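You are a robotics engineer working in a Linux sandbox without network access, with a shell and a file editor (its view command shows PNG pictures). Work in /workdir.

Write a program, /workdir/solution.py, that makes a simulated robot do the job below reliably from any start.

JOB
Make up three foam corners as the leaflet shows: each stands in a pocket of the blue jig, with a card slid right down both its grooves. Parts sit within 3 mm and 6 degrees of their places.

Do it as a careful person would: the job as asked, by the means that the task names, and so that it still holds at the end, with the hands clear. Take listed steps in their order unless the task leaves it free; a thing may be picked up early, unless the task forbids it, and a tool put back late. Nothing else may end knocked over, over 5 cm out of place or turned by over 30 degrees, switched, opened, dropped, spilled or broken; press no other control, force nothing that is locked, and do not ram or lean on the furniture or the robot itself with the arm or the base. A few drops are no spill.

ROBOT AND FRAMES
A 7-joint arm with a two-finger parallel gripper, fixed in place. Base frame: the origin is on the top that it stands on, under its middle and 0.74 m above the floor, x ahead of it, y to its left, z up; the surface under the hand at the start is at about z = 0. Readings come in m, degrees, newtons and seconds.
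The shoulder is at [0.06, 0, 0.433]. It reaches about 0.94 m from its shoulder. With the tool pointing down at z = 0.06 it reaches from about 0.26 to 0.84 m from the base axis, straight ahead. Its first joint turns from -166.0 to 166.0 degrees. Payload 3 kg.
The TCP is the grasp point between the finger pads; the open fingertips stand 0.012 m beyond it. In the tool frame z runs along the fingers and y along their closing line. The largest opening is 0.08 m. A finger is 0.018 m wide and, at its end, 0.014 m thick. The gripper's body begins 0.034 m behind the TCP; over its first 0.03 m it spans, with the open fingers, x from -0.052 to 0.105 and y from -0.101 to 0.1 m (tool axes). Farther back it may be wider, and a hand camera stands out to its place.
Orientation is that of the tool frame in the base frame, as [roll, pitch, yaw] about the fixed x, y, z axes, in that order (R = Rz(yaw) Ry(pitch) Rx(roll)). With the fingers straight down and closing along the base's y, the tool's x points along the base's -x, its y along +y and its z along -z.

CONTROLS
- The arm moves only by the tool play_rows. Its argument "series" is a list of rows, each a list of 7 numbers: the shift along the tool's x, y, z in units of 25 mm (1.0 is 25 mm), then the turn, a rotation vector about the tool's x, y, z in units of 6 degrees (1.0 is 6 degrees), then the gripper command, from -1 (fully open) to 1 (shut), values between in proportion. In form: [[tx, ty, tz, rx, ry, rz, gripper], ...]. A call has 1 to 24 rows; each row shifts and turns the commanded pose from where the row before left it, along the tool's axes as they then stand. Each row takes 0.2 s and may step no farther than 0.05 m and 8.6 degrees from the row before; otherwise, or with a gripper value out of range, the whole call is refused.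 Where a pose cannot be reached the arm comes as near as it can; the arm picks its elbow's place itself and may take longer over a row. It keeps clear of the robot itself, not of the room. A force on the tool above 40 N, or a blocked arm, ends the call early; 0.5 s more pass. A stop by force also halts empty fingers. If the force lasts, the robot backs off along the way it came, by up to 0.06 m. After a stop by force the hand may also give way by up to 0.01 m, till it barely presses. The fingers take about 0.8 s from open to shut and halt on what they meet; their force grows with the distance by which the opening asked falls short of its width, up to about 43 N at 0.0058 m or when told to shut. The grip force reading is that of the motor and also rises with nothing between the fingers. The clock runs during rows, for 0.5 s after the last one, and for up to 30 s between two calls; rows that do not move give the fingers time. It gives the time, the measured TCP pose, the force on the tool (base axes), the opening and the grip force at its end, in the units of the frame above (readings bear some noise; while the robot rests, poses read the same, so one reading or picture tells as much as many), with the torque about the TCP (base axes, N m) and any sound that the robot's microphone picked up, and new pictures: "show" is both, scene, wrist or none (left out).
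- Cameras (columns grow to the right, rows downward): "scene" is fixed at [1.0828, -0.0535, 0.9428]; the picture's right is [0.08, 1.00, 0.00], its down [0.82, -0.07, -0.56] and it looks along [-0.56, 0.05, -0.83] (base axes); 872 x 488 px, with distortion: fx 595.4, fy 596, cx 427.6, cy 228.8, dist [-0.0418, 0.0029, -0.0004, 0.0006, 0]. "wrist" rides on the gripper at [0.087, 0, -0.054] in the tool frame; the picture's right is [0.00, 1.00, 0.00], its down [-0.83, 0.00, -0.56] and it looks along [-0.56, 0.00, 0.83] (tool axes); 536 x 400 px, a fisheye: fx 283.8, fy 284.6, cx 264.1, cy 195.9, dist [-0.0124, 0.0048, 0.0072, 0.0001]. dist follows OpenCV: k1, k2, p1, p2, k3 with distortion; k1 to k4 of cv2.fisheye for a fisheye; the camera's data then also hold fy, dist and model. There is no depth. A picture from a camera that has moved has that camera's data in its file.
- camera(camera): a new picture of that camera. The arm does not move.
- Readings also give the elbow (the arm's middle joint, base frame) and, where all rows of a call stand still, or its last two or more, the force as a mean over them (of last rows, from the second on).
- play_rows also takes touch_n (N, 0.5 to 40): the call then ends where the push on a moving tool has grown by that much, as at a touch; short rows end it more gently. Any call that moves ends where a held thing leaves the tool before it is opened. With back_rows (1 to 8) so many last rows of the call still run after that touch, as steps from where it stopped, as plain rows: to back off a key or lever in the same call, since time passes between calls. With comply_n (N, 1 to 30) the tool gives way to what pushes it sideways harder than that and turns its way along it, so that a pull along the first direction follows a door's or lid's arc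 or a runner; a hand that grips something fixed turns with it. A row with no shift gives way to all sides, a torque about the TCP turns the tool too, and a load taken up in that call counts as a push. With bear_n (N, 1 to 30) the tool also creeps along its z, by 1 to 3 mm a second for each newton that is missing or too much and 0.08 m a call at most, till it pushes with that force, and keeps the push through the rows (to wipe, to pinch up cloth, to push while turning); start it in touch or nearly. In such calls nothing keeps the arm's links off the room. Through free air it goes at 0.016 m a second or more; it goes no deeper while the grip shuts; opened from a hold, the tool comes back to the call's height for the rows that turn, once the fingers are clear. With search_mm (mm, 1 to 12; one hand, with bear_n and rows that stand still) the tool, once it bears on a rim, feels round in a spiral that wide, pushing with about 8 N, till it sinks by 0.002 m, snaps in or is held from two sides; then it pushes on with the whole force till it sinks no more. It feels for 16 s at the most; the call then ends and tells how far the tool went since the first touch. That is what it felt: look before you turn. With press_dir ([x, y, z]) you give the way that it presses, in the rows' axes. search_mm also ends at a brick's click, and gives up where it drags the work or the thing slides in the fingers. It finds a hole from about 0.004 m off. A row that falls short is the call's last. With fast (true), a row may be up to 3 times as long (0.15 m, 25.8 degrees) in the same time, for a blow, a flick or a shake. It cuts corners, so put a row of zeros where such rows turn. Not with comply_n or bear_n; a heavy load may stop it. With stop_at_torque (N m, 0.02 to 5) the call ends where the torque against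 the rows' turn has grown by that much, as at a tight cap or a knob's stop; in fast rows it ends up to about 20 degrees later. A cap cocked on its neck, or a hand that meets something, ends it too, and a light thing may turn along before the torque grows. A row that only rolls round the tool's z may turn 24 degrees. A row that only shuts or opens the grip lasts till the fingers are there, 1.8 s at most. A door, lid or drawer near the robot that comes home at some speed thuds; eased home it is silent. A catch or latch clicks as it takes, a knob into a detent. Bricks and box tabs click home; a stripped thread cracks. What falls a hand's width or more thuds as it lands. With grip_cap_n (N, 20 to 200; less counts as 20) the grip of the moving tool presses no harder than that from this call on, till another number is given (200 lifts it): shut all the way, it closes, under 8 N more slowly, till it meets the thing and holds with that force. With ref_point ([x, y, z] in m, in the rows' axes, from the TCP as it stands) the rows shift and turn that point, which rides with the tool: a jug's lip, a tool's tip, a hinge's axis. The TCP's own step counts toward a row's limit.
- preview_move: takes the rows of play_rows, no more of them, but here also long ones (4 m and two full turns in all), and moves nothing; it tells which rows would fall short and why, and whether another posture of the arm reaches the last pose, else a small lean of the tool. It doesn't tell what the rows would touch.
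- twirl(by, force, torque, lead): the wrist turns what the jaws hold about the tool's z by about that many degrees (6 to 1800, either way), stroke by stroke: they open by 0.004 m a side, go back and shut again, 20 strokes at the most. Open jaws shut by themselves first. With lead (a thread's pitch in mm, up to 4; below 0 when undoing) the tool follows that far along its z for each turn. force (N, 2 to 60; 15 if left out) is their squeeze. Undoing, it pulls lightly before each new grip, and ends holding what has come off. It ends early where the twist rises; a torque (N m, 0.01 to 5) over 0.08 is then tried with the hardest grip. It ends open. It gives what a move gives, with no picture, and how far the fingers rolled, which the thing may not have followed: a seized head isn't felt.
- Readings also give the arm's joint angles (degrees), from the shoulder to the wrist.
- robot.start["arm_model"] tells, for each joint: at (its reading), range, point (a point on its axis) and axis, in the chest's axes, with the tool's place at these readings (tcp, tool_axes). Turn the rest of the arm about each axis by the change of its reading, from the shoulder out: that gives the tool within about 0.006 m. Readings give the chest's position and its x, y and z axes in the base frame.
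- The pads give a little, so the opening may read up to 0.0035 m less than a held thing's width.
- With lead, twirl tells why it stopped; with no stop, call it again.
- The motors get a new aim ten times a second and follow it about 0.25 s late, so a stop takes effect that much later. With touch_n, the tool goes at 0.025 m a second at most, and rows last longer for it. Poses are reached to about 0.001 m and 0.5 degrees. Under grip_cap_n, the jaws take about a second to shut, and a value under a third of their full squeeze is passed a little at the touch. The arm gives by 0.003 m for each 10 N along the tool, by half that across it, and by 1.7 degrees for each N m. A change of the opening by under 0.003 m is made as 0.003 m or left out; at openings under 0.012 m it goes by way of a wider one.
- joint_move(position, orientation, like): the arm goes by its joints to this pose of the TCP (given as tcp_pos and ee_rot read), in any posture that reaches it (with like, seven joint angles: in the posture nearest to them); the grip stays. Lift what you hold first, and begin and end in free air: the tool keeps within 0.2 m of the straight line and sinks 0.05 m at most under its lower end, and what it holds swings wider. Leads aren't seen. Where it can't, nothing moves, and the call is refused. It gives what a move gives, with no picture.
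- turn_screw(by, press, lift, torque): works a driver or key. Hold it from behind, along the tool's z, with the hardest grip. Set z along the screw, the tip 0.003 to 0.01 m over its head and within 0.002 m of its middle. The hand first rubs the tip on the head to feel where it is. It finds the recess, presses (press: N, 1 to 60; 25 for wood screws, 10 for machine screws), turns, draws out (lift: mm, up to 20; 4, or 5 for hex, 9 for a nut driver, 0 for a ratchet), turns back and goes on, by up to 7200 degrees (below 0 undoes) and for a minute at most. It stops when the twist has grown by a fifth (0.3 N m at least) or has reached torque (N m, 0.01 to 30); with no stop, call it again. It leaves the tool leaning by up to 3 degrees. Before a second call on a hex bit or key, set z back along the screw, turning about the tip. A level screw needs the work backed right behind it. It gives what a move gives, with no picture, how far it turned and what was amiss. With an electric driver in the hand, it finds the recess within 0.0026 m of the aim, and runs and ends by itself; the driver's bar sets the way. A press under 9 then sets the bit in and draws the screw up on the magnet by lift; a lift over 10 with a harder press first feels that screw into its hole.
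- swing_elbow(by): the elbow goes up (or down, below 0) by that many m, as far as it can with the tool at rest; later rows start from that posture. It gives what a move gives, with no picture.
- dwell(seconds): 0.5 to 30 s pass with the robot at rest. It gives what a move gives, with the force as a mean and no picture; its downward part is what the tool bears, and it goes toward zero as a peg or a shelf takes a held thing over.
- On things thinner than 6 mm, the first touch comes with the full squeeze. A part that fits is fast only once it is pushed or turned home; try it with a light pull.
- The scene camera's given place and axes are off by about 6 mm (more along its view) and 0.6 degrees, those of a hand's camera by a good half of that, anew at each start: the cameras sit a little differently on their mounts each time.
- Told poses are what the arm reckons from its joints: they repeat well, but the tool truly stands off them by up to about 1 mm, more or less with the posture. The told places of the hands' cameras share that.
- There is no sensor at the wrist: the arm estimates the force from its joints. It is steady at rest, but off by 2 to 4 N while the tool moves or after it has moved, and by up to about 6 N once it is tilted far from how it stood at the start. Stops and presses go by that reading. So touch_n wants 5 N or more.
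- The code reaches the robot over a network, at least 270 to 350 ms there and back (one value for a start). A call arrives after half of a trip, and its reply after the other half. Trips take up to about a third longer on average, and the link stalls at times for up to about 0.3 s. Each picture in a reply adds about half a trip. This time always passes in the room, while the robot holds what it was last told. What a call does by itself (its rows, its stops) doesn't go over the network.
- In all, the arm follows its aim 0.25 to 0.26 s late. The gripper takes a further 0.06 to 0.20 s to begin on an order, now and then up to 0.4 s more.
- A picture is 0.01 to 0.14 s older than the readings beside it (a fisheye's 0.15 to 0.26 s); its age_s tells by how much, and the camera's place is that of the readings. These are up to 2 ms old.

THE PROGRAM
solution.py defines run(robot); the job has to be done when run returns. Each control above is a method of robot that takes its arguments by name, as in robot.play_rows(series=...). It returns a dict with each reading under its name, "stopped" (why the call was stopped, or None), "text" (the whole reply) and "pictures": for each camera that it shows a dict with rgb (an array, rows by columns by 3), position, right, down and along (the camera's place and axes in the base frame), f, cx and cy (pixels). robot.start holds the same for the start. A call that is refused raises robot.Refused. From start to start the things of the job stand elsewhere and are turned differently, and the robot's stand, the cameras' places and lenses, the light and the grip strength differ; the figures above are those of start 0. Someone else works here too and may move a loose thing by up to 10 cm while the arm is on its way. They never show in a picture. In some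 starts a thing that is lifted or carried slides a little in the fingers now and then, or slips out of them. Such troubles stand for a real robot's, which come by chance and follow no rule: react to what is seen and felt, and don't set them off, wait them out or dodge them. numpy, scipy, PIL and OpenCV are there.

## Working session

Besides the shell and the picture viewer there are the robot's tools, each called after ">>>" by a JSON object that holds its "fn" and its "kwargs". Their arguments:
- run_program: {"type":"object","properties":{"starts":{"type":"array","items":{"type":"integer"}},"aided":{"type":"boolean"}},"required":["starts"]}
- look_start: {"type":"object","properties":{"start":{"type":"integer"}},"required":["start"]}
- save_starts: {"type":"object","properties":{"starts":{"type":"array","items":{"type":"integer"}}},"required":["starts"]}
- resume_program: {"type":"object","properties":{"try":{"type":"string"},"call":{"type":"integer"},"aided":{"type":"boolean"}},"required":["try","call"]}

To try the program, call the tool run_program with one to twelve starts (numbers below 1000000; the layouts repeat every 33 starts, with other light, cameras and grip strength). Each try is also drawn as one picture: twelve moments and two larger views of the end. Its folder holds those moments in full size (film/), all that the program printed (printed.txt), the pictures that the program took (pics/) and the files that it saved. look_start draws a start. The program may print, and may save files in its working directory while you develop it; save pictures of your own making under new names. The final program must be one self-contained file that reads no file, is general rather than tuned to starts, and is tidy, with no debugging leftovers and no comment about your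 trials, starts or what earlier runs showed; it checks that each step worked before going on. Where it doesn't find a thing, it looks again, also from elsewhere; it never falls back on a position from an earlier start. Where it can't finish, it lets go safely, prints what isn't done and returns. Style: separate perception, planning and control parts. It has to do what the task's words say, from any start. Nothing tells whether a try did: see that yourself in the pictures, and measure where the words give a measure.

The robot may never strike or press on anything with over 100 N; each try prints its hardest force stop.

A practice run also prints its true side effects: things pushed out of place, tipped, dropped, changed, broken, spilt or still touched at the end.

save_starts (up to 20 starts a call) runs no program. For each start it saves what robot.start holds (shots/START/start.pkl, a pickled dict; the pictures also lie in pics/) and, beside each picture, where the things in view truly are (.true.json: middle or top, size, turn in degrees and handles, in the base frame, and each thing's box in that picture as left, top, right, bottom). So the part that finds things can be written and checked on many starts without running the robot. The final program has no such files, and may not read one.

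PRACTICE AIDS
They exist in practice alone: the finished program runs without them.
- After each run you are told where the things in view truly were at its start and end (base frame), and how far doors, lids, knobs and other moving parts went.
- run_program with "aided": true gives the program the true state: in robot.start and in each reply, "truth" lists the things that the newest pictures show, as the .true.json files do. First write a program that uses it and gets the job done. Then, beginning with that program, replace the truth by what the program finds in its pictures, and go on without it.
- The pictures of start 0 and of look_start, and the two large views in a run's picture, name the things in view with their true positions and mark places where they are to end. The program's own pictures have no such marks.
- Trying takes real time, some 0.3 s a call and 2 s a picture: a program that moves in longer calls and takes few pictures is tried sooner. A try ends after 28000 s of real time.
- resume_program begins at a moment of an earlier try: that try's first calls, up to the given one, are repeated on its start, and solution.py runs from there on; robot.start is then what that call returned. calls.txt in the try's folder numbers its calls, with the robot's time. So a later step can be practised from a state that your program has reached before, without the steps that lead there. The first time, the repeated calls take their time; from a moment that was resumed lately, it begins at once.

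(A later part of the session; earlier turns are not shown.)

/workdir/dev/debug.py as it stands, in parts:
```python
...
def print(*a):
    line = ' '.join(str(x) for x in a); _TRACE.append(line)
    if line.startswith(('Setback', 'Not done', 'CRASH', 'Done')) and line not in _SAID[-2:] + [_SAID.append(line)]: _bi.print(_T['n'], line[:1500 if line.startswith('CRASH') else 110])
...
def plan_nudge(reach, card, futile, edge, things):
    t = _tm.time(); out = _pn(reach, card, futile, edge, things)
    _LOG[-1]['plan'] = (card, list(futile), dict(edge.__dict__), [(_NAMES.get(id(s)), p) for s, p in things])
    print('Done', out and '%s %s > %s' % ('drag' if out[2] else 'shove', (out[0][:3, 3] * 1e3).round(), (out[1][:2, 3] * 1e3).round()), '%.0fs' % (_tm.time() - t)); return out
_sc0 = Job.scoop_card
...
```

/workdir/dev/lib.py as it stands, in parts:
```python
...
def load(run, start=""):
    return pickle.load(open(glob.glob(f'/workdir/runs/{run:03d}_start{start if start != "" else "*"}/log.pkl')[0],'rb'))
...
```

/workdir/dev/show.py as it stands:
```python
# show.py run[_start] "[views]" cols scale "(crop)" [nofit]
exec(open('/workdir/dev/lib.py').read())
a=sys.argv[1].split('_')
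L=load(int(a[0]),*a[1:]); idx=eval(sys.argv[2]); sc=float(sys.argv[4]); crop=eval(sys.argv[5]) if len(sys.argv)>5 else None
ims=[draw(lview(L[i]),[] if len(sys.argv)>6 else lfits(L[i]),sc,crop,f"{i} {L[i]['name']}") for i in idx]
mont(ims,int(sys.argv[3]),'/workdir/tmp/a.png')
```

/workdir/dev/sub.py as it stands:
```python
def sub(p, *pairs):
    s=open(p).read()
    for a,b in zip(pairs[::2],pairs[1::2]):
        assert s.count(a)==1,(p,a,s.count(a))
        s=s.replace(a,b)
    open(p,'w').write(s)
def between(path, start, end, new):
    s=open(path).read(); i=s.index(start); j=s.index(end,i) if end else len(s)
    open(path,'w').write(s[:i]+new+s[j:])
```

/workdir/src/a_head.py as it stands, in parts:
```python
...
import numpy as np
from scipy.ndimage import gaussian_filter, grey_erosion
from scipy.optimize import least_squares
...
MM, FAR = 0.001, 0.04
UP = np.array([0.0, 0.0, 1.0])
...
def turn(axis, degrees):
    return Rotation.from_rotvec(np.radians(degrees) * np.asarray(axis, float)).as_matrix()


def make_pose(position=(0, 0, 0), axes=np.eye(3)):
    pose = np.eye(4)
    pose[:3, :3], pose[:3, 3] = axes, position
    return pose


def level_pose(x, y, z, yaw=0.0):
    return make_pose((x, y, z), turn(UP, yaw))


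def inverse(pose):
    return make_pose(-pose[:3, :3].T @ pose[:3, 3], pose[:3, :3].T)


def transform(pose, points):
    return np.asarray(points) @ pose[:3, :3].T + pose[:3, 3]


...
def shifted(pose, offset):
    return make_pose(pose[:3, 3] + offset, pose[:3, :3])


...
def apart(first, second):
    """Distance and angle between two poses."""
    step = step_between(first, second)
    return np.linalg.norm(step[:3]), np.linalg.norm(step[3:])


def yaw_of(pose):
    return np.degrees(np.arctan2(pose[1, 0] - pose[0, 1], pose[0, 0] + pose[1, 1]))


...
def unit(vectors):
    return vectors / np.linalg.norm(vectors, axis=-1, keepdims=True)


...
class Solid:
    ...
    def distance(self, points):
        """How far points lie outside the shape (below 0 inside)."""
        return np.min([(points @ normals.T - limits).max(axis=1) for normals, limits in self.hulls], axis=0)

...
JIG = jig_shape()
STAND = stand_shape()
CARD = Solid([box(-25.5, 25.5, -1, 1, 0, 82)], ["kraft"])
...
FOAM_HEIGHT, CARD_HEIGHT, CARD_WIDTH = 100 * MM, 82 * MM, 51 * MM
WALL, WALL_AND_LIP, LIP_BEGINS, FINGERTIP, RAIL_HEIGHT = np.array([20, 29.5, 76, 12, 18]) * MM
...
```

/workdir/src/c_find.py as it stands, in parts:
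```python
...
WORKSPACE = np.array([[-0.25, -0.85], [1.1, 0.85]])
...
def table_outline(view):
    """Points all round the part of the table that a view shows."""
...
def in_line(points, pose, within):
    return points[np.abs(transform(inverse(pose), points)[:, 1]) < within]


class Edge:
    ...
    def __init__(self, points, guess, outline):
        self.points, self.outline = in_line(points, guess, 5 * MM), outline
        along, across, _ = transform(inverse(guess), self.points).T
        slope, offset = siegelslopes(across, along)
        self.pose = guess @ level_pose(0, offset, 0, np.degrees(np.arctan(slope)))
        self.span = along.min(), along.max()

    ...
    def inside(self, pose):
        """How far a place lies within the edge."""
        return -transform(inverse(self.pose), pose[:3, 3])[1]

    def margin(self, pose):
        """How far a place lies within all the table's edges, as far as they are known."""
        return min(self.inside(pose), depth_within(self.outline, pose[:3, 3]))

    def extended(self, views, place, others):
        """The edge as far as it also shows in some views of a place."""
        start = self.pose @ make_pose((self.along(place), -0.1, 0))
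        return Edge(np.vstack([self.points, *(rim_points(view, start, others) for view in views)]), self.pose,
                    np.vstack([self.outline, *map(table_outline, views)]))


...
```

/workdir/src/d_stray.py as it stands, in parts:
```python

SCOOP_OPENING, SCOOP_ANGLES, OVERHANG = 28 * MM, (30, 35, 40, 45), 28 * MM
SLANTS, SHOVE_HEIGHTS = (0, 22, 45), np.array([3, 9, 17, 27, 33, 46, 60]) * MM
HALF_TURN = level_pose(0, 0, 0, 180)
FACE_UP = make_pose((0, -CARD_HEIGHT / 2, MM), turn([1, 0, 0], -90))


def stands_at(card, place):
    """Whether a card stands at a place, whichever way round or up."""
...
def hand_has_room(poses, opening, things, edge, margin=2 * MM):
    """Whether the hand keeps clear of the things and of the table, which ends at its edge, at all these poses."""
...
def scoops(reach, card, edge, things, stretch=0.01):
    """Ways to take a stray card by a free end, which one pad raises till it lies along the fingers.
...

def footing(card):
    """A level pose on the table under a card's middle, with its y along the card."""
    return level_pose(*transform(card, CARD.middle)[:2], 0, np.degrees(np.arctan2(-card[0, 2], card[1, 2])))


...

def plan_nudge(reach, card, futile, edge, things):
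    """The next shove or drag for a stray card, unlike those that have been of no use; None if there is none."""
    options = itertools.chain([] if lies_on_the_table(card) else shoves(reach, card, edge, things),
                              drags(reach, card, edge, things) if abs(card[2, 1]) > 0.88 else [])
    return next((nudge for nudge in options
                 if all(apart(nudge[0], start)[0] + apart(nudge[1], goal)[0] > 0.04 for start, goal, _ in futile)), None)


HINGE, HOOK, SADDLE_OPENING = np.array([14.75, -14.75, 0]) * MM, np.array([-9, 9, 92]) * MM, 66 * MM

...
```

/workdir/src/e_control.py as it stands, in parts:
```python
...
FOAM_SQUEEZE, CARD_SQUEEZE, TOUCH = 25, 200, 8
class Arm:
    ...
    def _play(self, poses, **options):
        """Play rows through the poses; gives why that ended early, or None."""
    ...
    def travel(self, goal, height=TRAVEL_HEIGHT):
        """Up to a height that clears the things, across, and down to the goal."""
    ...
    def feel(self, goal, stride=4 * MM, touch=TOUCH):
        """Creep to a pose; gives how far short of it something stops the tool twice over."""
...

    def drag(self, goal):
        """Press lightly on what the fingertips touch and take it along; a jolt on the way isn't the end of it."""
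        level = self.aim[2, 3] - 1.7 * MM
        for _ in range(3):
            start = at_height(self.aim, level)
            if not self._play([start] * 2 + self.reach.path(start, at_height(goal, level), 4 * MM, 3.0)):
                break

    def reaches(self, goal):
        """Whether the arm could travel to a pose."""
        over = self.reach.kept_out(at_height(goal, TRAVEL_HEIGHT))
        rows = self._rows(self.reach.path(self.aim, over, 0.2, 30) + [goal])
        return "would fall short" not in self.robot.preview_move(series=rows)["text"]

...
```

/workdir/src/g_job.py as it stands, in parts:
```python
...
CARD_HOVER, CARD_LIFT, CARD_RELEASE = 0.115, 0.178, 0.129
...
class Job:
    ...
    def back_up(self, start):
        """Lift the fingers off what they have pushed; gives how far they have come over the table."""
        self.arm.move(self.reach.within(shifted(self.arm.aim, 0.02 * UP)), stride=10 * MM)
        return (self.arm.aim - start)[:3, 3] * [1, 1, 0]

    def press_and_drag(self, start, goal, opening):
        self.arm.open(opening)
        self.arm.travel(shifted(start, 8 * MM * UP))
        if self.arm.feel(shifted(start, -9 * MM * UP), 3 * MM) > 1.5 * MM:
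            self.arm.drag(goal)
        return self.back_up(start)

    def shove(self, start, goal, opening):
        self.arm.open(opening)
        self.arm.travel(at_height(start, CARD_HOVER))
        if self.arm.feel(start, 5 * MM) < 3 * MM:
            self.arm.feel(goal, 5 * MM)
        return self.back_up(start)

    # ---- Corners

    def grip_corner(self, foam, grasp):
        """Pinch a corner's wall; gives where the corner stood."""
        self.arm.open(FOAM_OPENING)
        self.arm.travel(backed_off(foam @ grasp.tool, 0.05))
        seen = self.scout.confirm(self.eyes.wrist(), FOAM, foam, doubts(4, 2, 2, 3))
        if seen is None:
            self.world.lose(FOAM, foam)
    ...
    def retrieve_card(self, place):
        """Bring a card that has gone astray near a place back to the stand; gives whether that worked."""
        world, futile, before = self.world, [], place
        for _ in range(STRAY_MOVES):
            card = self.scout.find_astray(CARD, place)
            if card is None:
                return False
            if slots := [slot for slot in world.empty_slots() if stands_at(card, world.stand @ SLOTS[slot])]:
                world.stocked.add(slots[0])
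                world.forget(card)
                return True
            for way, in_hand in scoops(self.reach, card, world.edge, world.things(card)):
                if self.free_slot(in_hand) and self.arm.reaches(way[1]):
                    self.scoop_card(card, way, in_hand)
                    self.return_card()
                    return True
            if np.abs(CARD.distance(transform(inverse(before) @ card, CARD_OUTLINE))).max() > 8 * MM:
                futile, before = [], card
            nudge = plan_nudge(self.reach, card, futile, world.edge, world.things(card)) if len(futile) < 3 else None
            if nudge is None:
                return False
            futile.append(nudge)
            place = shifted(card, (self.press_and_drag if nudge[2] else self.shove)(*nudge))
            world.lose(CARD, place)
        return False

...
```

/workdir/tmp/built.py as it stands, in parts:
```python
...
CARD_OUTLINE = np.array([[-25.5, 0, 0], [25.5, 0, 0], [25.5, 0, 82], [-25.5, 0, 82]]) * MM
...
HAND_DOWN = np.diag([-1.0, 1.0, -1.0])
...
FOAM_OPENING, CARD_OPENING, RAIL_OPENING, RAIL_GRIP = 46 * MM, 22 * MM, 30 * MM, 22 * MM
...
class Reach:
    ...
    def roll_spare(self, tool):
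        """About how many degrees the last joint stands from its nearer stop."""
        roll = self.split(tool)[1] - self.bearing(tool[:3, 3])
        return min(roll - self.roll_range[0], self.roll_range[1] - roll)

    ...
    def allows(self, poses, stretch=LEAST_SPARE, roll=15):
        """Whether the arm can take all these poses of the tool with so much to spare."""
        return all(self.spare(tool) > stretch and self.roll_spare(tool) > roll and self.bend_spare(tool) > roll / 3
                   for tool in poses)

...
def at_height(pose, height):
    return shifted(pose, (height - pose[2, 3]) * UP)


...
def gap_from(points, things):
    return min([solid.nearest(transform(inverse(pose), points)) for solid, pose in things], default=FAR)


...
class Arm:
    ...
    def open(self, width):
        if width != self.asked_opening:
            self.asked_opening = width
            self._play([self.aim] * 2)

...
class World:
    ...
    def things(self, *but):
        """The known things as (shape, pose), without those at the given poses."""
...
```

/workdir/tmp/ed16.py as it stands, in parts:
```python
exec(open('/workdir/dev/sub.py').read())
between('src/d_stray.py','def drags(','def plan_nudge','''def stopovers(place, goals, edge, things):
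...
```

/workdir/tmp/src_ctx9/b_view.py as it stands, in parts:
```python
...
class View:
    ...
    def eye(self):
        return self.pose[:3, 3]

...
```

```bash
cd /workdir; sed -n 128,182p src/c_find.py; cat dev/tnudge.py
```

```text
    height_doubt = 2.0 if view.calibrated else 8.0
    doubt = doubts(10, height_doubt, max(kind.lean, height_doubt / 8), 6)
    found = []
    for candidate in outline_candidates(view, kind, area, tries):
        if kind is FOAMS and any(apart(candidate, pose)[0] < 0.06 and merit > 0.7 for pose, merit in found):
            continue
        for yaw in {JIG: (0, 180), STAND: (0, 90, 180, 270)}.get(kind.solid, (0,)):
            guess = candidate @ level_pose(0, 0, 0, yaw)
            if stands_on_table(view, kind.solid, guess):
                pose, merit = locate(view, kind.solid, guess, doubt, [*others, *placed(guess, load)],
                                     slide_ranges(9, 6, 2.2))
                found.append((pose, merit * (cards_show(view, pose, load, others) if kind is STANDS and load else 1)))
    kept = []
    for pose, merit in sorted(found, key=lambda item: -item[1]):
        better = [(kind.solid, other) for other, _ in kept]
        if gap([(kind.solid, pose)], [*better, *others]) > -8 * MM:
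            kept.append((pose, likeness(view, FOAM, pose, [*others, *better]) if kind is FOAMS else merit))
    return sorted(kept, key=lambda item: -item[1])


def table_outline(view):
    """Points all round the part of the table that a view shows."""
    cell = 6 * MM
    pixels, covered = plan_pixels(view, 0, WORKSPACE, cell)
    green = np.uint8(view.sample(view.colour("table"), pixels) * covered > 0.5)
    green = cv2.morphologyEx(green, cv2.MORPH_OPEN, np.ones((5, 5), np.uint8))
    if not green.any():
        return np.zeros((0, 3))
    cv2.fillConvexPoly(green, cv2.convexHull(cv2.findNonZero(green)), 1)
    cells = cv2.findContours(green, cv2.RETR_EXTERNAL, cv2.CHAIN_APPROX_NONE)[0][0][:, 0]
    return np.c_[WORKSPACE[0] + cells * cell, np.zeros(len(cells))]


def depth_within(points, position):
    """How far, seen from above, a position lies within the outline round some points (below 0 outside)."""
    return cv2.pointPolygonTest(cv2.convexHull(np.float32(points)[:, :2].copy()), position[:2].tolist(), True)


def rim_points(view, start, others):
    """Points where a view shows the table to end, sought along the y of a pose on it."""
    sides, lengths = np.arange(-0.22, 0.225, 0.01), np.arange(0, 0.35, MM)
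    points = transform(start, [[x, y, 0] for x in sides for y in lengths])
    seen = view.sees(points, others).reshape(len(sides), -1)
    table = view.sample(view.colour("table"), view.project(points).reshape(len(sides), -1, 2))
    ends = np.cumsum((table - 0.5) * seen, axis=1).argmax(axis=1)
    clear = np.array([10 < end < len(lengths) - 10 and row[end - 10:end + 10].all() for row, end in zip(seen, ends)])
    return transform(start, np.c_[sides, lengths[ends] + MM / 2, 0 * sides][clear])


def in_line(points, pose, within):
    return points[np.abs(transform(inverse(pose), points)[:, 1]) < within]


class Edge:
    """A straight stretch of the table's edge: a pose on it whose y points off the table, and its span along x.
exec(open('/workdir/dev/ttumble.py').read().split('ims=[]')[0])
def pp(p): return (p[:3,3]*1e3).round(), round(yaw_of(p@make_pose(axes=HAND_DOWN)))
for run,st,i in [(45,14,22),(45,14,19),(45,8,38),(45,8,41),(45,11,56),(45,2,18),(45,2,44),(45,17,83),(45,17,18),(45,17,40)]:
    R=Reach(shot(st)); L=load(run,st); e=edge_of(L); f=[f for f in L[i]['fits'] if f['name']=='kraft facing card'][-1]; card=f['pose']
    T=L[i]['truth']; c=transform(card,CARD.middle)
    things=[(SOL[t['name']],tpose(t)) for t in T if t['name'] in SOL and t['tilt']<8]
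    things=[(s,p@level_pose(0,0,0,0)) for s,p in things]
    e=e.extended([lview(L[k]) for k in (i-2,i-1,i)],card,things)
    t0=time.time(); sc=next(scoops(R,card,e,things),None); n=plan_nudge(R,card,[],e,things)
    print(run,st,i,(c*1e3).round(),'scoop',sc and (round(lean_of(sc[0][-1])),round(angle_between(sc[1][:3,2],-UP))),'nudge',n and (pp(n[0]),pp(n[1]),n[2]),'%.1fs'%(time.time()-t0))
```

```bash
cd /workdir; for s in 8 14 20; do echo == $s; grep -v "restock" runs/048_start$s/printed.txt | sed 's/Done //; s/  */ /g' | cut -c1-70 | awk '/card v/{printf "%s  ", $0; next}{print}' | head -48; done
```

```text
== 8
49 Setback DROP card [589. 36. 225.]
49 Setback: the held thing left the tool (injected).
59 card v3/18 0.89 [597. 122. 9.] t85 n13   59 shove [636. 172. 15.] > [534. 91.] 2s
71 card v3/21 0.94 [589. 118. 2.] t91 n3   71 drag [601. 134. 17.] > [586. 179.] 2s
85 card v3/24 0.86 [573. 158. 1.] t90 n1   85 drag [573. 158. 16.] > [590. 172.] 1s
99 card v3/27 0.89 [592. 171. 1.] t89 n2   100 scoop lean 46 slant 0
222 Setback DROP card [433. 119. 225.]
222 Setback: the held thing left the tool (injected).
232 card v3/49 0.74 [411. 94. 26.] t88 n3   232 drag [411. 94. 41.] > [535. 226.] 10s
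248 card v3/52 0.79 [410. 93. 25.] t89 n2   248 drag [423. 108. 40.] > [558. 213.] 8s
264 card v3/55 0.86 [429. 108. 24.] t116 n26   264 shove [402. 150. 21.] > [472. 93.] 1s
276 card v3/58 0.73 [459. 40. 6.] t97 n7   276 drag [459. 40. 22.] > [549. 175.] 5s
292 card v3/61 0.71 [536. 154. 3.] t91 n1   292 drag [536. 154. 18.] > [536. 214.] 4s
306 card v3/64 0.72 [535. 214. 3.] t90 n4   306 drag [535. 214. 19.] > [537. 229.] 4s
320 card v3/67 0.78 [537. 229. 2.] t91 n2   321 scoop lean 46 slant 0
437 Setback: the fingers found no card in the slot.
455 card v3/94 0.94 [527. 241. 2.] t89 n4   456 scoop lean 51 slant 0
513 Setback DROP card [395. 131. 225.]
513 Setback: the held thing left the tool (injected).
529 card v3/105 0.89 [422. 174. 18.] t90 n26   529 shove [456. 227. 21.] > [370. 92.] 1s
549 card v3/108 0.89 [343. 45. 17.] t90 n26   549 drag [353. 62. 38.] > [503. 242.] 7s
566 card v3/112 0.89 [350. 55. 17.] t89 n26   566 drag [350. 55. 38.] > [514. 248.] 8s
585 card v3/115 0.66 [352. 59. 18.] t84 n21   588 card v4/116 0.63 [354. 60. 20.] t96 n24   592 card v5/117 0.61 [352. 59. 18.] t95 n24   594 card v6/118 0.85 [353. 61. 17.] t90 n26   594 drag [353. 61. 38.] > [518. 211.] 9s
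614 card v3/121 0.60 [353. 60. 19.] t97 n24   617 card v4/122 0.65 [354. 61. 19.] t82 n21   621 card v5/123 0.81 [353. 61. 17.] t89 n26   621 drag [365. 77. 37.] > [530. 242.] 10s
640 card v3/126 0.54 [363. 60. 32.] t101 n62 [([353, 61, 17], 90)]  643 card v4/127 0.69 [353. 61. 18.] t84 n20   643 drag [353. 61. 37.] > [528. 235.] 9s
660 card v3/130 0.62 [354. 61. 20.] t97 n25   663 card v4/131 0.81 [353. 63. 16.] t89 n25   663 drag [365. 80. 37.] > [530. 230.] 13s
710 card v3/146 0.88 [354. 64. 17.] t90 n25   710 drag [354. 64. 37.] > [528. 235.] 11s
727 card v3/149 0.89 [356. 65. 16.] t91 n25   727 drag [356. 65. 37.] > [492. 271.] 12s
746 card v3/152 0.85 [356. 70. 17.] t89 n25   746 shove [330. 111. 21.] > [438. 23.] 1s
760 card v3/155 0.90 [357. 68. 16.] t90 n25   760 drag [357. 68. 37.] > [510. 252.] 15s
779 card v3/158 0.86 [365. 83. 23.] t70 n21   779 shove [349. 17. 39.] > [427. 109.] 4s
795 card v3/161 0.85 [385. 143. 20.] t71 n19   795 shove [414. 89. 39.] > [330. 248.] 0s
813 card v3/165 0.88 [305. 295. 19.] t108 n18   813 drag [314. 277. 44.] > [419. 172.] 14s
827 card v3/169 0.85 [311. 289. 21.] t69 n21   827 None 70s
924 Setback: no card is left in the stand.
933 Setback: the fingers met something on the way to the card stand.
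996 card v3/217 0.87 [311. 291. 20.] t70 n20   996 drag [311. 291. 39.] > [416. 171.] 15s
1013 card v3/220 0.87 [362. 234. 24.] t74 n22   1013 shove [315. 280. 39.] > [387. 211.] 1s
1025 card v3/223 0.89 [385. 210. 14.] t109 n19   1025 shove [323. 234. 21.] > [379. 212.] 0s
1037 card v3/226 0.89 [401. 201. 5.] t93 n6   1037 drag [401. 201. 21.] > [477. 290.] 17s
1054 card v3/229 0.88 [435. 243. 1.] t90 n0   1054 drag [435. 243. 16.] > [477. 290.] 16s
1068 card v3/232 0.90 [471. 282. 1.] t90 n2   1068 drag [471. 282. 16.] > [478. 291.] 17s
1082 card v3/235 0.90 [478. 292. 1.] t89 n3   1083 scoop lean 61 slant 0
1143 Done: three corners are made up.
== 14
53 Setback DROP card [167. 416. 178.]
53 Setback: the held thing left the tool (injected).
64 card v3/19 0.81 [169. 461. 4.] t86 n4   64 drag [169. 461. 20.] > [ 90. 541.] 2s
83 card v3/22 0.82 [101. 536. 1.] t89 n2   84 scoop lean 46 slant 0
140 Setback DROP card [166. 392. 225.]
140 Setback: stopped in row 7: the held thing left the tool; the comma
151 card v3/33 0.86 [ 29. 405. 15.] t71 n19   151 shove [ 97. 414. 21.] > [ 37. 415.] 1s
166 card v3/36 0.88 [ 2. 403. 4.] t93 n3   166 shove [ 12. 349. 15.] > [ 12. 419.] 0s
180 card v3/39 0.89 [ 2. 403. 4.] t93 n3   180 drag [ 2. 403. 20.] > [ 35. 541.] 3s
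196 card v3/42 0.86 [ 17. 466. 2.] t91 n1   196 drag [ 17. 466. 17.] > [ 35. 541.] 3s
211 card v3/45 0.86 [ 33. 533. 1.] t89 n2   211 drag [ 33. 533. 17.] > [ 36. 543.] 4s
224 card v3/48 0.89 [ 35. 543. 1.] t91 n2   225 scoop lean 46 slant 0
253 Setback DROP card [170. 418. 148.]
253 Setback: stopped in row 4: the held thing left the tool; the comma
267 card v3/55 0.83 [175. 462. 4.] t86 n4   267 drag [175. 462. 20.] > [ 85. 541.] 5s
284 card v3/58 0.85 [173. 464. 2.] t90 n3   284 drag [173. 464. 18.] > [ 35. 542.] 5s
301 card v3/61 0.78 [ 43. 533. 2.] t91 n1   302 scoop lean 51 slant 0
379 Setback DROP card [168. 363. 153.]
379 Setback: the held thing left the tool (injected).
391 card v3/79 0.78 [171. 416. 19.] t65 n25   391 shove [129. 366. 45.] > [181. 427.] 0s
403 card v3/82 0.80 [174. 425. 17.] t112 n22   403 shove [171. 365. 39.] > [174. 424.] 0s
417 card v3/85 0.74 [176. 437. 14.] t72 n18   417 shove [220. 399. 21.] > [167. 445.] 1s
430 card v3/88 0.75 [169. 443. 6.] t85 n5   430 drag [169. 443. 22.] > [ 86. 541.] 8s
448 card v3/91 0.79 [152. 465. 2.] t89 n3   448 drag [152. 465. 17.] > [ 85. 541.] 7s
464 card v3/94 0.79 [ 87. 533. 1.] t91 n1   465 scoop lean 46 slant 0
570 Setback DROP card [319. 424. 213.]
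570 Setback: the held thing left the tool (injected).
636 Done: three corners are made up.
== 20
51 Setback DROP card [384. 293. 224.]
51 Setback: the held thing left the tool (injected).
62 card v3/18 0.74 [246. 310. 15.] t94 n19   62 None 25s
95 card v3/25 0.85 [240. 341. 22.] t90 n37   95 None 1s
105 Setback DROP card [135. 373. 153.]
105 Setback: the held thing left the tool (injected).
118 card v3/30 0.81 [133. 340. 24.] t89 n2   118 None 23s
173 card v3/44 0.80 [132. 341. 24.] t90 n2   173 drag [133. 361. 39.] > [178. 496.] 7s
190 card v3/47 0.81 [139. 407. 25.] t92 n2   190 shove [185. 394. 21.] > [ 98. 418.] 0s
206 card v3/50 0.81 [ 61. 427. 25.] t88 n2   206 shove [112. 433. 21.] > [ 25. 458.] 1s
220 card v3/54 0.87 [ 15. 422. 6.] t94 n6   220 None 16s
229 Setback DROP card [283. 337. 225.]
229 Setback: the held thing left the tool (injected).
240 card v3/59 0.86 [225. 393. 7.] t89 n13   240 shove [232. 456. 15.] > [227. 416.] 0s
251 card v3/62 0.50 [189. 392. 16.] t73 n19 [([180, 397, 19], 68), ([2  255 card v4/63 0.87 [ 15. 422. 6.] t85 n9   255 None 18s
286 card v3/70 0.84 [ 15. 423. 6.] t94 n5   286 None 21s
293 card v3/73 0.56 [186. 395. 17.] t71 n21 [([180, 397, 19], 68), ([2  296 card v4/74 0.85 [ 15. 422. 6.] t95 n9   296 None 24s
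302 card v3/77 0.90 [228. 361. 6.] t89 n13   302 shove [239. 423. 15.] > [232. 384.] 0s
315 card v3/80 0.91 [181. 398. 19.] t113 n25   315 shove [193. 447. 21.] > [156. 302.] 0s
334 card v3/83 0.72 [231. 334. 1.] t90 n0   334 drag [231. 334. 16.] > [260. 490.] 6s
350 card v3/86 0.74 [258. 495. 1.] t91 n2   351 scoop lean 51 slant 0
424 card v3/102 0.85 [240. 427. 1.] t90 n1   424 drag [240. 427. 16.] > [255. 472.] 7s
440 card v3/105 0.90 [254. 465. 1.] t90 n2   440 drag [254. 465. 17.] > [299. 480.] 7s
454 card v3/108 0.93 [295. 478. 1.] t90 n3   454 drag [295. 478. 16.] > [250. 478.] 8s
470 card v3/111 0.91 [253. 479. 1.] t90 n3   470 drag [253. 479. 17.] > [298. 479.] 8s
484 card v3/114 0.93 [291. 479. 1.] t90 n3   484 drag [291. 479. 17.] > [246. 464.] 9s
500 card v3/117 0.92 [251. 468. 2.] t90 n3   500 drag [251. 468. 17.] > [296. 483.] 9s
516 card v3/120 0.92 [289. 480. 1.] t90 n3   516 drag [289. 480. 17.] > [244. 465.] 10s
529 card v3/123 0.89 [251. 469. 1.] t89 n1   529 drag [251. 469. 16.] > [296. 484.] 11s
543 card v3/126 0.91 [292. 484. 1.] t90 n4   543 drag [292. 484. 17.] > [247. 484.] 12s
556 card v3/129 0.91 [254. 487. 1.] t90 n4   556 drag [254. 487. 17.] > [284. 457.] 11s
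570 card v3/132 0.88 [ 15. 440. 6.] t95 n8   570 None 50s
578 card v3/135 0.92 [282. 460. 2.] t89 n3   578 drag [282. 460. 18.] > [252. 430.] 11s
591 card v3/138 0.92 [256. 435. 1.] t90 n3   591 drag [256. 435. 17.] > [256. 480.] 14s
605 card v3/141 0.92 [257. 469. 1.] t90 n2   605 drag [257. 469. 16.] > [302. 484.] 14s
619 card v3/144 0.91 [300. 482. 1.] t90 n3   619 drag [300. 482. 17.] > [255. 482.] 13s
631 card v3/147 0.90 [263. 483. 2.] t90 n4   631 drag [263. 483. 17.] > [308. 483.] 14s
645 card v3/150 0.91 [306. 484. 1.] t90 n2   645 drag [306. 484. 16.] > [261. 484.] 21s
658 card v3/153 0.91 [263. 486. 1.] t90 n4   658 drag [263. 486. 17.] > [263. 441.] 23s
670 card v3/156 0.92 [264. 447. 1.] t90 n3   670 drag [264. 447. 17.] > [294. 477.] 15s
684 card v3/159 0.91 [289. 471. 1.] t90 n2   684 drag [289. 471. 17.] > [244. 456.] 16s
698 card v3/162 0.92 [248. 458. 1.] t90 n3   698 drag [248. 458. 17.] > [293. 473.] 17s
711 card v3/165 0.84 [ 15. 440. 6.] t86 n6   711 None 75s
718 card v3/168 0.93 [290. 470. 2.] t91 n3   718 drag [290. 470. 18.] > [245. 470.] 18s
731 card v3/171 0.93 [251. 471. 1.] t91 n2   731 drag [251. 471. 17.] > [296. 471.] 18s
743 card v3/174 0.91 [287. 472. 1.] t89 n2   743 drag [287. 472. 16.] > [257. 442.] 20s
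755 card v3/177 0.92 [262. 447. 1.] t90 n3   755 drag [262. 447. 17.] > [292. 477.] 19s
769 card v3/180 0.90 [288. 473. 1.] t90 n2   769 drag [288. 473. 16.] > [243. 458.] 21s
```

```bash
cd /workdir; python3 dev/show.py 48_8 "[103,104,105,106,107,108,163,164,165]" 3 1.0 None; python3 - <<'EOF'
import pickle
L=pickle.load(open('/workdir/runs/048_start8/log.pkl','rb'))
for i in (49,52,55,58,105,108,152,155,158,161,165,217,220,223):
    print(i,[([round(v*1e3) for v in t['centre'][:2]],t['yaw']) for t in L[i]['truth'] if t['name']=='card stand'], [(round(p[0,3]*1e3),round(p[1,3]*1e3)) for n,p in L[i].get('plan',[0,0,0,[]])[3] if n=='card stand'])
EOF
```

```text
49 [([384, 127], 140.0)] [(384, 127)]
52 [([384, 127], 140.0)] [(384, 127)]
55 [([389, 129], 141.0)] [(388, 130)]
58 [([389, 129], 141.0)] [(389, 130)]
105 [([421, 167], 141.0)] [(421, 168)]
108 [([350, 50], 140.0)] []
152 [([356, 63], 140.0)] [(351, 56)]
155 [([354, 61], 140.0)] [(354, 62)]
158 [([364, 73], 140.0)] [(354, 62)]
161 [([363, 130], 144.0)] []
165 [([294, 279], 160.0)] []
217 [([296, 278], 160.0)] [(295, 279)]
220 [([308, 266], 159.0)] [(308, 267)]
223 [([308, 266], 159.0)] [(308, 267)]
```

View /workdir/tmp/a.png

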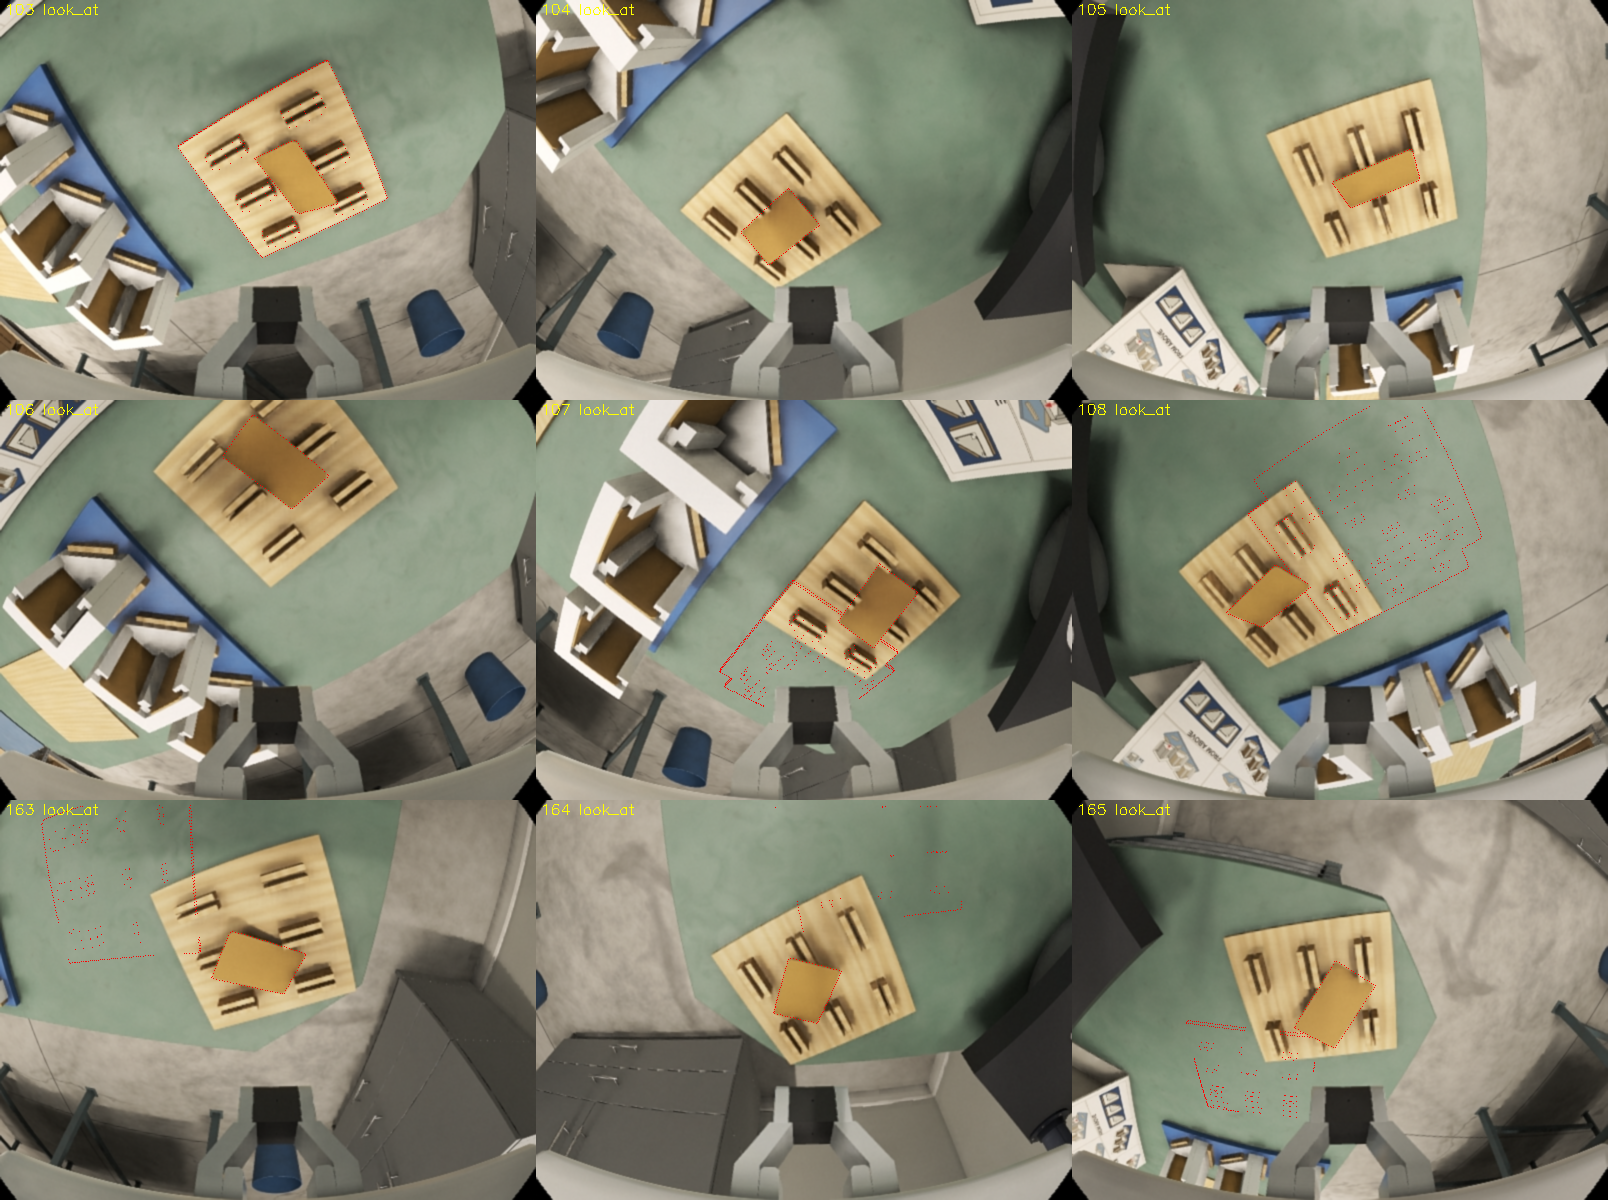

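```bash
cd /workdir; cp -r src tmp/src_ctx10; grep -n "WORKSPACE" src/b_view.py src/c_find.py | head -4; cat > dev/ed17.py <<'EOF'
exec(open('/workdir/dev/sub.py').read())
p = '/workdir/src/d_stray.py'
between(p, 'def footing(card):', 'HINGE, HOOK, SADDLE_OPENING', '''class Relief:
    """How high the things stand over each spot of the table."""

    CELL = 2 * MM

    def __init__(self, things):
        self.tops = np.zeros(self._cells(WORKSPACE[1])[::-1] + 1, np.float32)
        parts = [transform(pose, [[*xy, z] for xy in outline for z in levels])
                 for solid, pose in things for outline, *levels in solid.prisms]
        for corners in sorted(parts, key=lambda corners: corners[:, 2].max()):
            cv2.fillConvexPoly(self.tops, cv2.convexHull(self._cells(corners)), corners[:, 2].max())

    def _cells(self, points):
        return np.int32((np.clip(points[..., :2], *WORKSPACE) - WORKSPACE[0]) / self.CELL + 0.5)

    def under(self, points):
        cells = self._cells(points)
        return self.tops[cells[..., 1], cells[..., 0]]


def footing(card):
    """A level pose on the table under a card's middle, with its y along the card."""
    return level_pose(*transform(card, CARD.middle)[:2], 0, np.degrees(np.arctan2(-card[0, 2], card[1, 2])))


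def finger_way(reach, way, opening, edge, things):
    """Poses of the tool, turned either way round, along which the hand has room; None if it has none."""
    for flip in sorted((np.eye(4), HALF_TURN), key=lambda flip: -reach.roll_spare(way[0] @ flip)):
        poses = [pose @ flip for pose in way]
        if (min(map(reach.radius, poses)) > PUSH_RADII[0] and reach.allows(poses)
                and hand_has_room(poses, opening, things, edge)):
            return poses
    return None


def slide_prospects(card, way, relief):
    """How far to slide a card in a direction at one go, and a cost for the chance that it snags on something."""
    rim, outward = transform(card, CARD_RIM), CARD_RIM_NORMALS @ card[:3, :3].T
    leading = rim[(outward @ way > 0.15) | (abs(card[:3, 1] @ way) > 0.6)]
    lengths = np.arange(-3, 250, 3) * MM
    tops = relief.under(leading + lengths[:, None, None] * way)
    rises = np.diff(tops, axis=0, prepend=tops[:1]) > MM
    blocks = rises & (tops > leading[:, 2] + 1.5 * MM)
    snag, block, wall = (lengths[met.any(axis=1)].min(initial=np.inf) for met in (rises, blocks, blocks & (tops > 0.04)))
    return min(snag + 0.03, wall - 0.01), lambda length: 0.1 * (snag < length) + 0.25 * (block < length)


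def shoves(reach, card, edge, things, relief):
    """Ways of the shut fingers that slide a card off what it rests on, the most promising first."""
    points, middle = transform(card, CARD.edge_points), transform(card, CARD.middle)
    lines = [np.cross(card[:3, 1], UP) if abs(card[2, 1]) < 0.98 else card[:3, 0]]
    lines += [pose[:3, 0] for solid, pose in things if solid in (JIG, STAND)]
    options = []
    for line, quarter in itertools.product(lines, range(0, 360, 90)):
        frame = level_pose(*middle[:2], 0, np.degrees(np.arctan2(line[1], line[0])) + quarter)
        way = frame[:3, 0]
        needed = next((length for length in np.arange(0.03, 0.25, 0.01)
                       if gap_from(points * [1, 1, 0] + length * way + MM * UP, things) > 8 * MM), None)
        longest, risk = slide_prospects(card, way, relief)
        if needed is None or longest < 0.02 or edge.margin(shifted(frame, needed * way)) < 0.03:
            continue
        along, across, up = transform(inverse(frame), points).T
        for height, aside in itertools.product(SHOVE_HEIGHTS, np.arange(-30, 31, 5) * MM):
            beside = (np.abs(across - aside) < 7 * MM) & (up < height + 0.025)
            if beside.any():
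                start = frame @ level_pose(along[beside].min() - 0.022, aside, height + FINGERTIP)
                grounded = abs(height - SKIM - relief.under(start[:3, 3])) < MM
                if np.any(up[beside] > height + (-SKIM if grounded else 4 * MM)):
                    options.append((needed + risk(needed) + 3 * abs(aside) + height, start, min(needed, longest), grounded))
    for (_, start, length, grounded), yaw in itertools.product(sorted(options, key=lambda option: option[0]), (90, 0)):
        way = [start @ make_pose((x, 0, 0), turn(UP, yaw) @ HAND_DOWN) for x in np.arange(0, length + 0.015, 0.01)]
        if hand_has_room([way[0], shifted(way[0], 0.02 * UP)], 0, [(CARD, card)], edge):
            if way := finger_way(reach, way, 0, edge, things):
                yield [shifted(way[0], -2 * SKIM * grounded * UP), *way[1:]], 0.0


class Push:
    """A push on an edge of a lying card, by both fingertips or by the back of one, straight on or round a bend.

    The tool's pose and the card's places, step by step, are given in the frame of the card's footing.
    """

    def __init__(self, side, bend, end_on):
        frame, self.opening = level_pose(0, 0, 0, side), 0.0 if end_on else CARD_OPENING
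        behind = (CARD_HEIGHT if side % 180 else CARD_WIDTH) / 2 + (14 if end_on else 9) * MM
        self.tool = frame @ make_pose((-behind, 0, FINGERTIP + SKIM), turn(UP, 90 * end_on) @ HAND_DOWN)
        step = frame @ level_pose(0, 0, 0, bend / 2) @ level_pose(4 * MM, 0, 0, bend / 2) @ inverse(frame)
        self.places = np.array([np.linalg.matrix_power(step, count) for count in range(-2, 40 if bend else 60)])
        tips = itertools.product((-12 * MM, 12 * MM), np.linspace(-1, 1, 3) * (self.opening / 2 + 17 * MM), [14 * MM])
        palm = itertools.product((-0.035, 0.035), np.linspace(-0.105, 0.105, 15), [-0.03])
        self.hand = self.places @ self.tool @ np.c_[[*tips, *palm], np.ones(36)].T
        self.card = self.places[3:] @ np.c_[LYING_CARD, np.ones(len(LYING_CARD))].T

    def free_places(self, reach, place, edge, relief):
        """The places that a card passes from a place on, till it or the hand would meet something or leave the table."""
        hand, card = (np.swapaxes(place @ points, 1, 2) for points in (self.hand, self.card))
        places = place @ self.places
        radii = np.linalg.norm((places @ self.tool)[:, :2, 3] - reach.shoulder[:2], axis=1)
        free = np.all(relief.under(hand) < hand[..., 2], axis=1) & (radii > PUSH_RADII[0]) & (radii < PUSH_RADII[1])
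        free[3:] &= np.all(relief.under(card) < card[..., 2], axis=1)
        free[3:] &= edge.inside(places[3:]) > min(JUTTING - 4 * MM, edge.inside(place) - MM)
        return places[:np.cumprod(free).sum()] if edge.margin(places[0] @ self.tool) > 5 * MM else []


PUSHES = [Push(side, bend, end_on) for bend, end_on in ((0, 0), (0, 1), (1.2, 0), (-1.2, 0), (2.4, 0), (-2.4, 0))
          for side in range(0, 360, 90)]


def juts_well(reach, place, edge, things):
    """Whether a card that juts over the table's edge at a place, or a little less, could well be scooped up."""
    card = shifted(place, -3 * MM * edge.pose[:3, 1]) @ FACE_UP
    return (abs(place[:3, 1] @ edge.pose[:3, 1]) > 0.75 and edge.span[0] + 0.04 < edge.along(place) < edge.span[1] - 0.04
            and any(scoops(reach, card, edge, things, 0.022)))


def pushes(reach, card, edge, things, relief):
    """Ways of the fingers that begin the shortest series of pushes by which a lying card comes to jut well."""
    queue, seen = [(footing(card), None)], set()
    for place, first in queue:
        for push in PUSHES:
            places = push.free_places(reach, place, edge, relief)
            for count in range(len(places), 3, -5):
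                end = places[count - 1]
                juts = edge.inside(end) < JUTTING
                key = juts, *np.round(end[:2, 3] / 0.025), round(yaw_of(end) / 18) % 10
                if key in seen or not (juts or edge.margin(end) > 0.025):
                    continue
                seen.add(key)
                tools, opening = first or ((places[:count] @ push.tool)[np.r_[0:count - 1:3, -1]], push.opening)
                queue.append((end, (tools, opening)))
                if juts and juts_well(reach, end, edge, things) and (way := finger_way(reach, tools, opening, edge, things)):
                    yield [shifted(way[0], -2 * SKIM * UP), *way[1:]], opening


def plan_nudge(reach, card, futile, edge, things):
    """The fingers' next way and opening for a stray card, in none of some directions; None if there is none."""
    relief = Relief(things)
    flat = abs(card[2, 1]) > 0.97 and not relief.under(transform(footing(card), LYING_CARD)).any()
    return next(((way, opening) for way, opening in (pushes if flat else shoves)(reach, card, edge, things, relief)
                 if all(unit((way[-1] - way[1])[:3, 3]) @ other < 0.9 for other in futile)), None)


''')
sub(p, '''SCOOP_OPENING, SCOOP_ANGLES, OVERHANG = 28 * MM, (30, 35, 40, 45), 28 * MM
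SLANTS, SHOVE_HEIGHTS = (0, 22, 45), np.array([3, 9, 17, 27, 33, 46, 60]) * MM
''', '''SCOOP_OPENING, SCOOP_ANGLES, SLANTS = 28 * MM, (30, 35, 40, 45), (0, 22, 45)
SKIM, SHOVE_HEIGHTS = 3 * MM, np.array([3, 9, 17, 27, 33, 46, 60]) * MM
JUTTING, PUSH_RADII = 15 * MM, (0.29, 0.755)
''', '''FACE_UP = make_pose((0, -CARD_HEIGHT / 2, MM), turn([1, 0, 0], -90))
''', '''FACE_UP = make_pose((0, -CARD_HEIGHT / 2, MM), turn([1, 0, 0], -90))
CARD_RIM, CARD_RIM_NORMALS = (array[CARD.edge_points[:, 1] > 0][::3] for array in (CARD.edge_points, CARD.edge_faces[:, 0]))
LYING_CARD = transform(FACE_UP, CARD_RIM[::2]) * [0.88, 0.92, 1]
''')
p = '/workdir/src/c_find.py'
sub(p, '''        self.points, self.outline = in_line(points, guess, 5 * MM), outline
''', '''        self.points, self.outline = in_line(points, guess, 5 * MM), hull_of(outline)
''', '''        return -transform(inverse(self.pose), pose[:3, 3])[1]
''', '''        return (self.pose[:3, 3] - pose[..., :3, 3]) @ self.pose[:3, 1]
''', '''def depth_within(points, position):''', '''def hull_of(points):
    """The outline, seen from above, round some points."""
    return cv2.convexHull(np.float32(points)[:, :2].copy())[:, 0]


def depth_within(points, position):''', '''cv2.pointPolygonTest(cv2.convexHull(np.float32(points)[:, :2].copy()), position[:2].tolist(), True)''', '''cv2.pointPolygonTest(hull_of(points), position[:2].tolist(), True)''',
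'''        return np.zeros((0, 3))
    cv2.fillConvexPoly(green, cv2.convexHull(cv2.findNonZero(green)), 1)''', '''        return np.zeros((0, 3))
    cv2.fillConvexPoly(green, cv2.convexHull(cv2.findNonZero(green)), 1)''',
'''np.vstack([self.outline, *map(table_outline, views)]))''', '''np.vstack([self.outline, *(table_outline(view)[:, :2] for view in views)]))''')
sub('/workdir/src/a_head.py', 'from scipy.ndimage import gaussian_filter, grey_erosion', 'from scipy.ndimage import gaussian_filter')
p = '/workdir/src/e_control.py'
between(p, '    def drag(self, goal):', '    def reaches(self, goal):', '''    def slide(self, way):
        """Creep along a way at the present height, till it ends or something resists."""
        self._play([at_height(pose, self.aim[2, 3]) for pose in way], touch_n=1.5 * TOUCH)

''')
p = '/workdir/src/g_job.py'
between(p, '    def press_and_drag(self, start, goal, opening):', '    # ---- Corners', '''    def nudge(self, way, opening):
        """Let the fingers down to a way's start, or onto what they touch just above it, and push along the way."""
        self.arm.open(opening)
        self.arm.travel(at_height(way[0], CARD_HOVER))
        if self.arm.feel(way[0], 4 * MM) < 2 * SKIM:
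            self.arm.slide(way[1:])
        return self.back_up(way[0])

''')
sub(p, '''        world, futile, before = self.world, [], place
''', '''        world, futile, before = self.world, [], np.eye(4)
''', '''            if np.abs(CARD.distance(transform(inverse(before) @ card, CARD_OUTLINE))).max() > 8 * MM:
                futile, before = [], card
            nudge = plan_nudge(self.reach, card, futile, world.edge, world.things(card)) if len(futile) < 3 else None
            if nudge is None:
                return False
            futile.append(nudge)
            place = shifted(card, (self.press_and_drag if nudge[2] else self.shove)(*nudge))
''', '''            if CARD.distance(transform(inverse(world.stand @ before) @ card, CARD_OUTLINE)).max() > 8 * MM:
                futile, before = [], inverse(world.stand) @ card
            if not (nudge := plan_nudge(self.reach, card, futile, world.edge, world.things(card))):
                return False
            futile.append(direction_of(nudge[0]))
            place = shifted(card, self.nudge(*nudge))
''')
p = '/workdir/src/d_stray.py'
sub(p, '''all(unit((way[-1] - way[1])[:3, 3]) @ other < 0.9''', '''all(direction_of(way) @ other < 0.9''',
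'''def plan_nudge(''', '''def direction_of(way):
    return unit((way[-1] - way[0])[:2, 3])


def plan_nudge(''')
sub('/workdir/dev/debug.py', '''out and '%s %s > %s' % ('drag' if out[2] else 'shove', (out[0][:3, 3] * 1e3).round(), (out[1][:2, 3] * 1e3).round())''',
 '''out and 'nudge%.0f %s > %s %.0f' % (out[1] * 1e3, (out[0][0][:3, 3] * 1e3).round(), (out[0][-1][:2, 3] * 1e3).round(), apart(out[0][0], out[0][-1])[1])''')
EOF
python3 dev/ed17.py; dev/build.sh; sed -n 1,30p dev/lib.py; python3 -c "
exec(open('/workdir/dev/lib.py').read())
print(CARD_RIM.shape, np.unique(CARD_RIM_NORMALS.round(1),axis=0), LYING_CARD.shape, (LYING_CARD*1e3).round())"
```

```text
src/c_find.py:26:WORKSPACE = np.array([[-0.25, -0.85], [1.1, 0.85]])
src/c_find.py:123:def find_things(view, kind, area=WORKSPACE, others=(), tries=6, load=()):
src/c_find.py:151:    pixels, covered = plan_pixels(view, 0, WORKSPACE, cell)
src/c_find.py:158:    return np.c_[WORKSPACE[0] + cells * cell, np.zeros(len(cells))]
2639 solution.py
import glob, os, json, pickle, sys
src=''.join(open(f).read() for f in sorted(glob.glob('/workdir/src/*.py')))
open('/workdir/tmp/built.py','w').write(src)
exec(compile(src,'/workdir/tmp/built.py','exec'))
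sys.path.insert(0,'/workdir/dev')
from mont import mont
IDS=sorted(int(x) for x in os.listdir('/workdir/shots') if os.path.exists(f'/workdir/shots/{x}/start.pkl'))
def shot(i): return pickle.load(open(f'/workdir/shots/{i}/start.pkl','rb'))
def truth(i,cam='scene'): return json.load(open(f'/workdir/shots/{i}/pics/000_{cam}.true.json'))['things']
SOL={'corner jig':JIG,'grooved foam corner':FOAM,'card stand':STAND,'kraft facing card':CARD}
def tpose(t): return level_pose(t['centre'][0],t['centre'][1],t['centre'][2]-t['size'][2]/2,t['yaw'])
def draw(view,items,scale=2,crop=None,label='',others=()):
    im=cv2.resize(np.clip(view.image,0,255).astype(np.uint8)[:,:,::-1],None,fx=scale,fy=scale,interpolation=cv2.INTER_CUBIC)
    for k,(s,p) in enumerate(items):
        for u in visible_edges(view,s,p,[o for j,o in enumerate(items) if j!=k]+list(others))[1]:
            cv2.circle(im,tuple(np.round((u+.5)*scale-.5).astype(int)),1 if scale>1.9 else 0,(0,0,255),-1)
    if crop: im=im[int(crop[1]*scale):int(crop[3]*scale),int(crop[0]*scale):int(crop[2]*scale)].copy()
    cv2.putText(im,str(label),(4,14),0,.5,(0,255,255),1)
    return im
np.set_printoptions(precision=2,suppress=True,linewidth=170)
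def load(run, start=""):
    return pickle.load(open(glob.glob(f'/workdir/runs/{run:03d}_start{start if start != "" else "*"}/log.pkl')[0],'rb'))
def lview(e):
    v=View(e['pic'],e['cast'],e['told'],e['error'],e['tool'],e['opening']); return v
def lfits(e): return [(SOL[f['name']],f['pose']) for f in e['fits']]
(30, 3) [[-1. -0.  0.]
 [ 0.  1.  0.]] (15, 3) [[ 21.  38.   0.]
 [  5.  38.   0.]
 [-11.  38.   0.]
 [ 18. -38.   0.]
 [  3. -38.   0.]
 [-13. -38.   0.]
 [ 22. -31.   0.]
 [ 22. -14.   0.]
 [ 22.   3.   0.]
 [ 22.  20.   0.]
 [ 22.  36.   0.]
 [-22. -22.   0.]
 [-22.  -6.   0.]
 [-22.  11.   0.]
 [-22.  28.   0.]]
```

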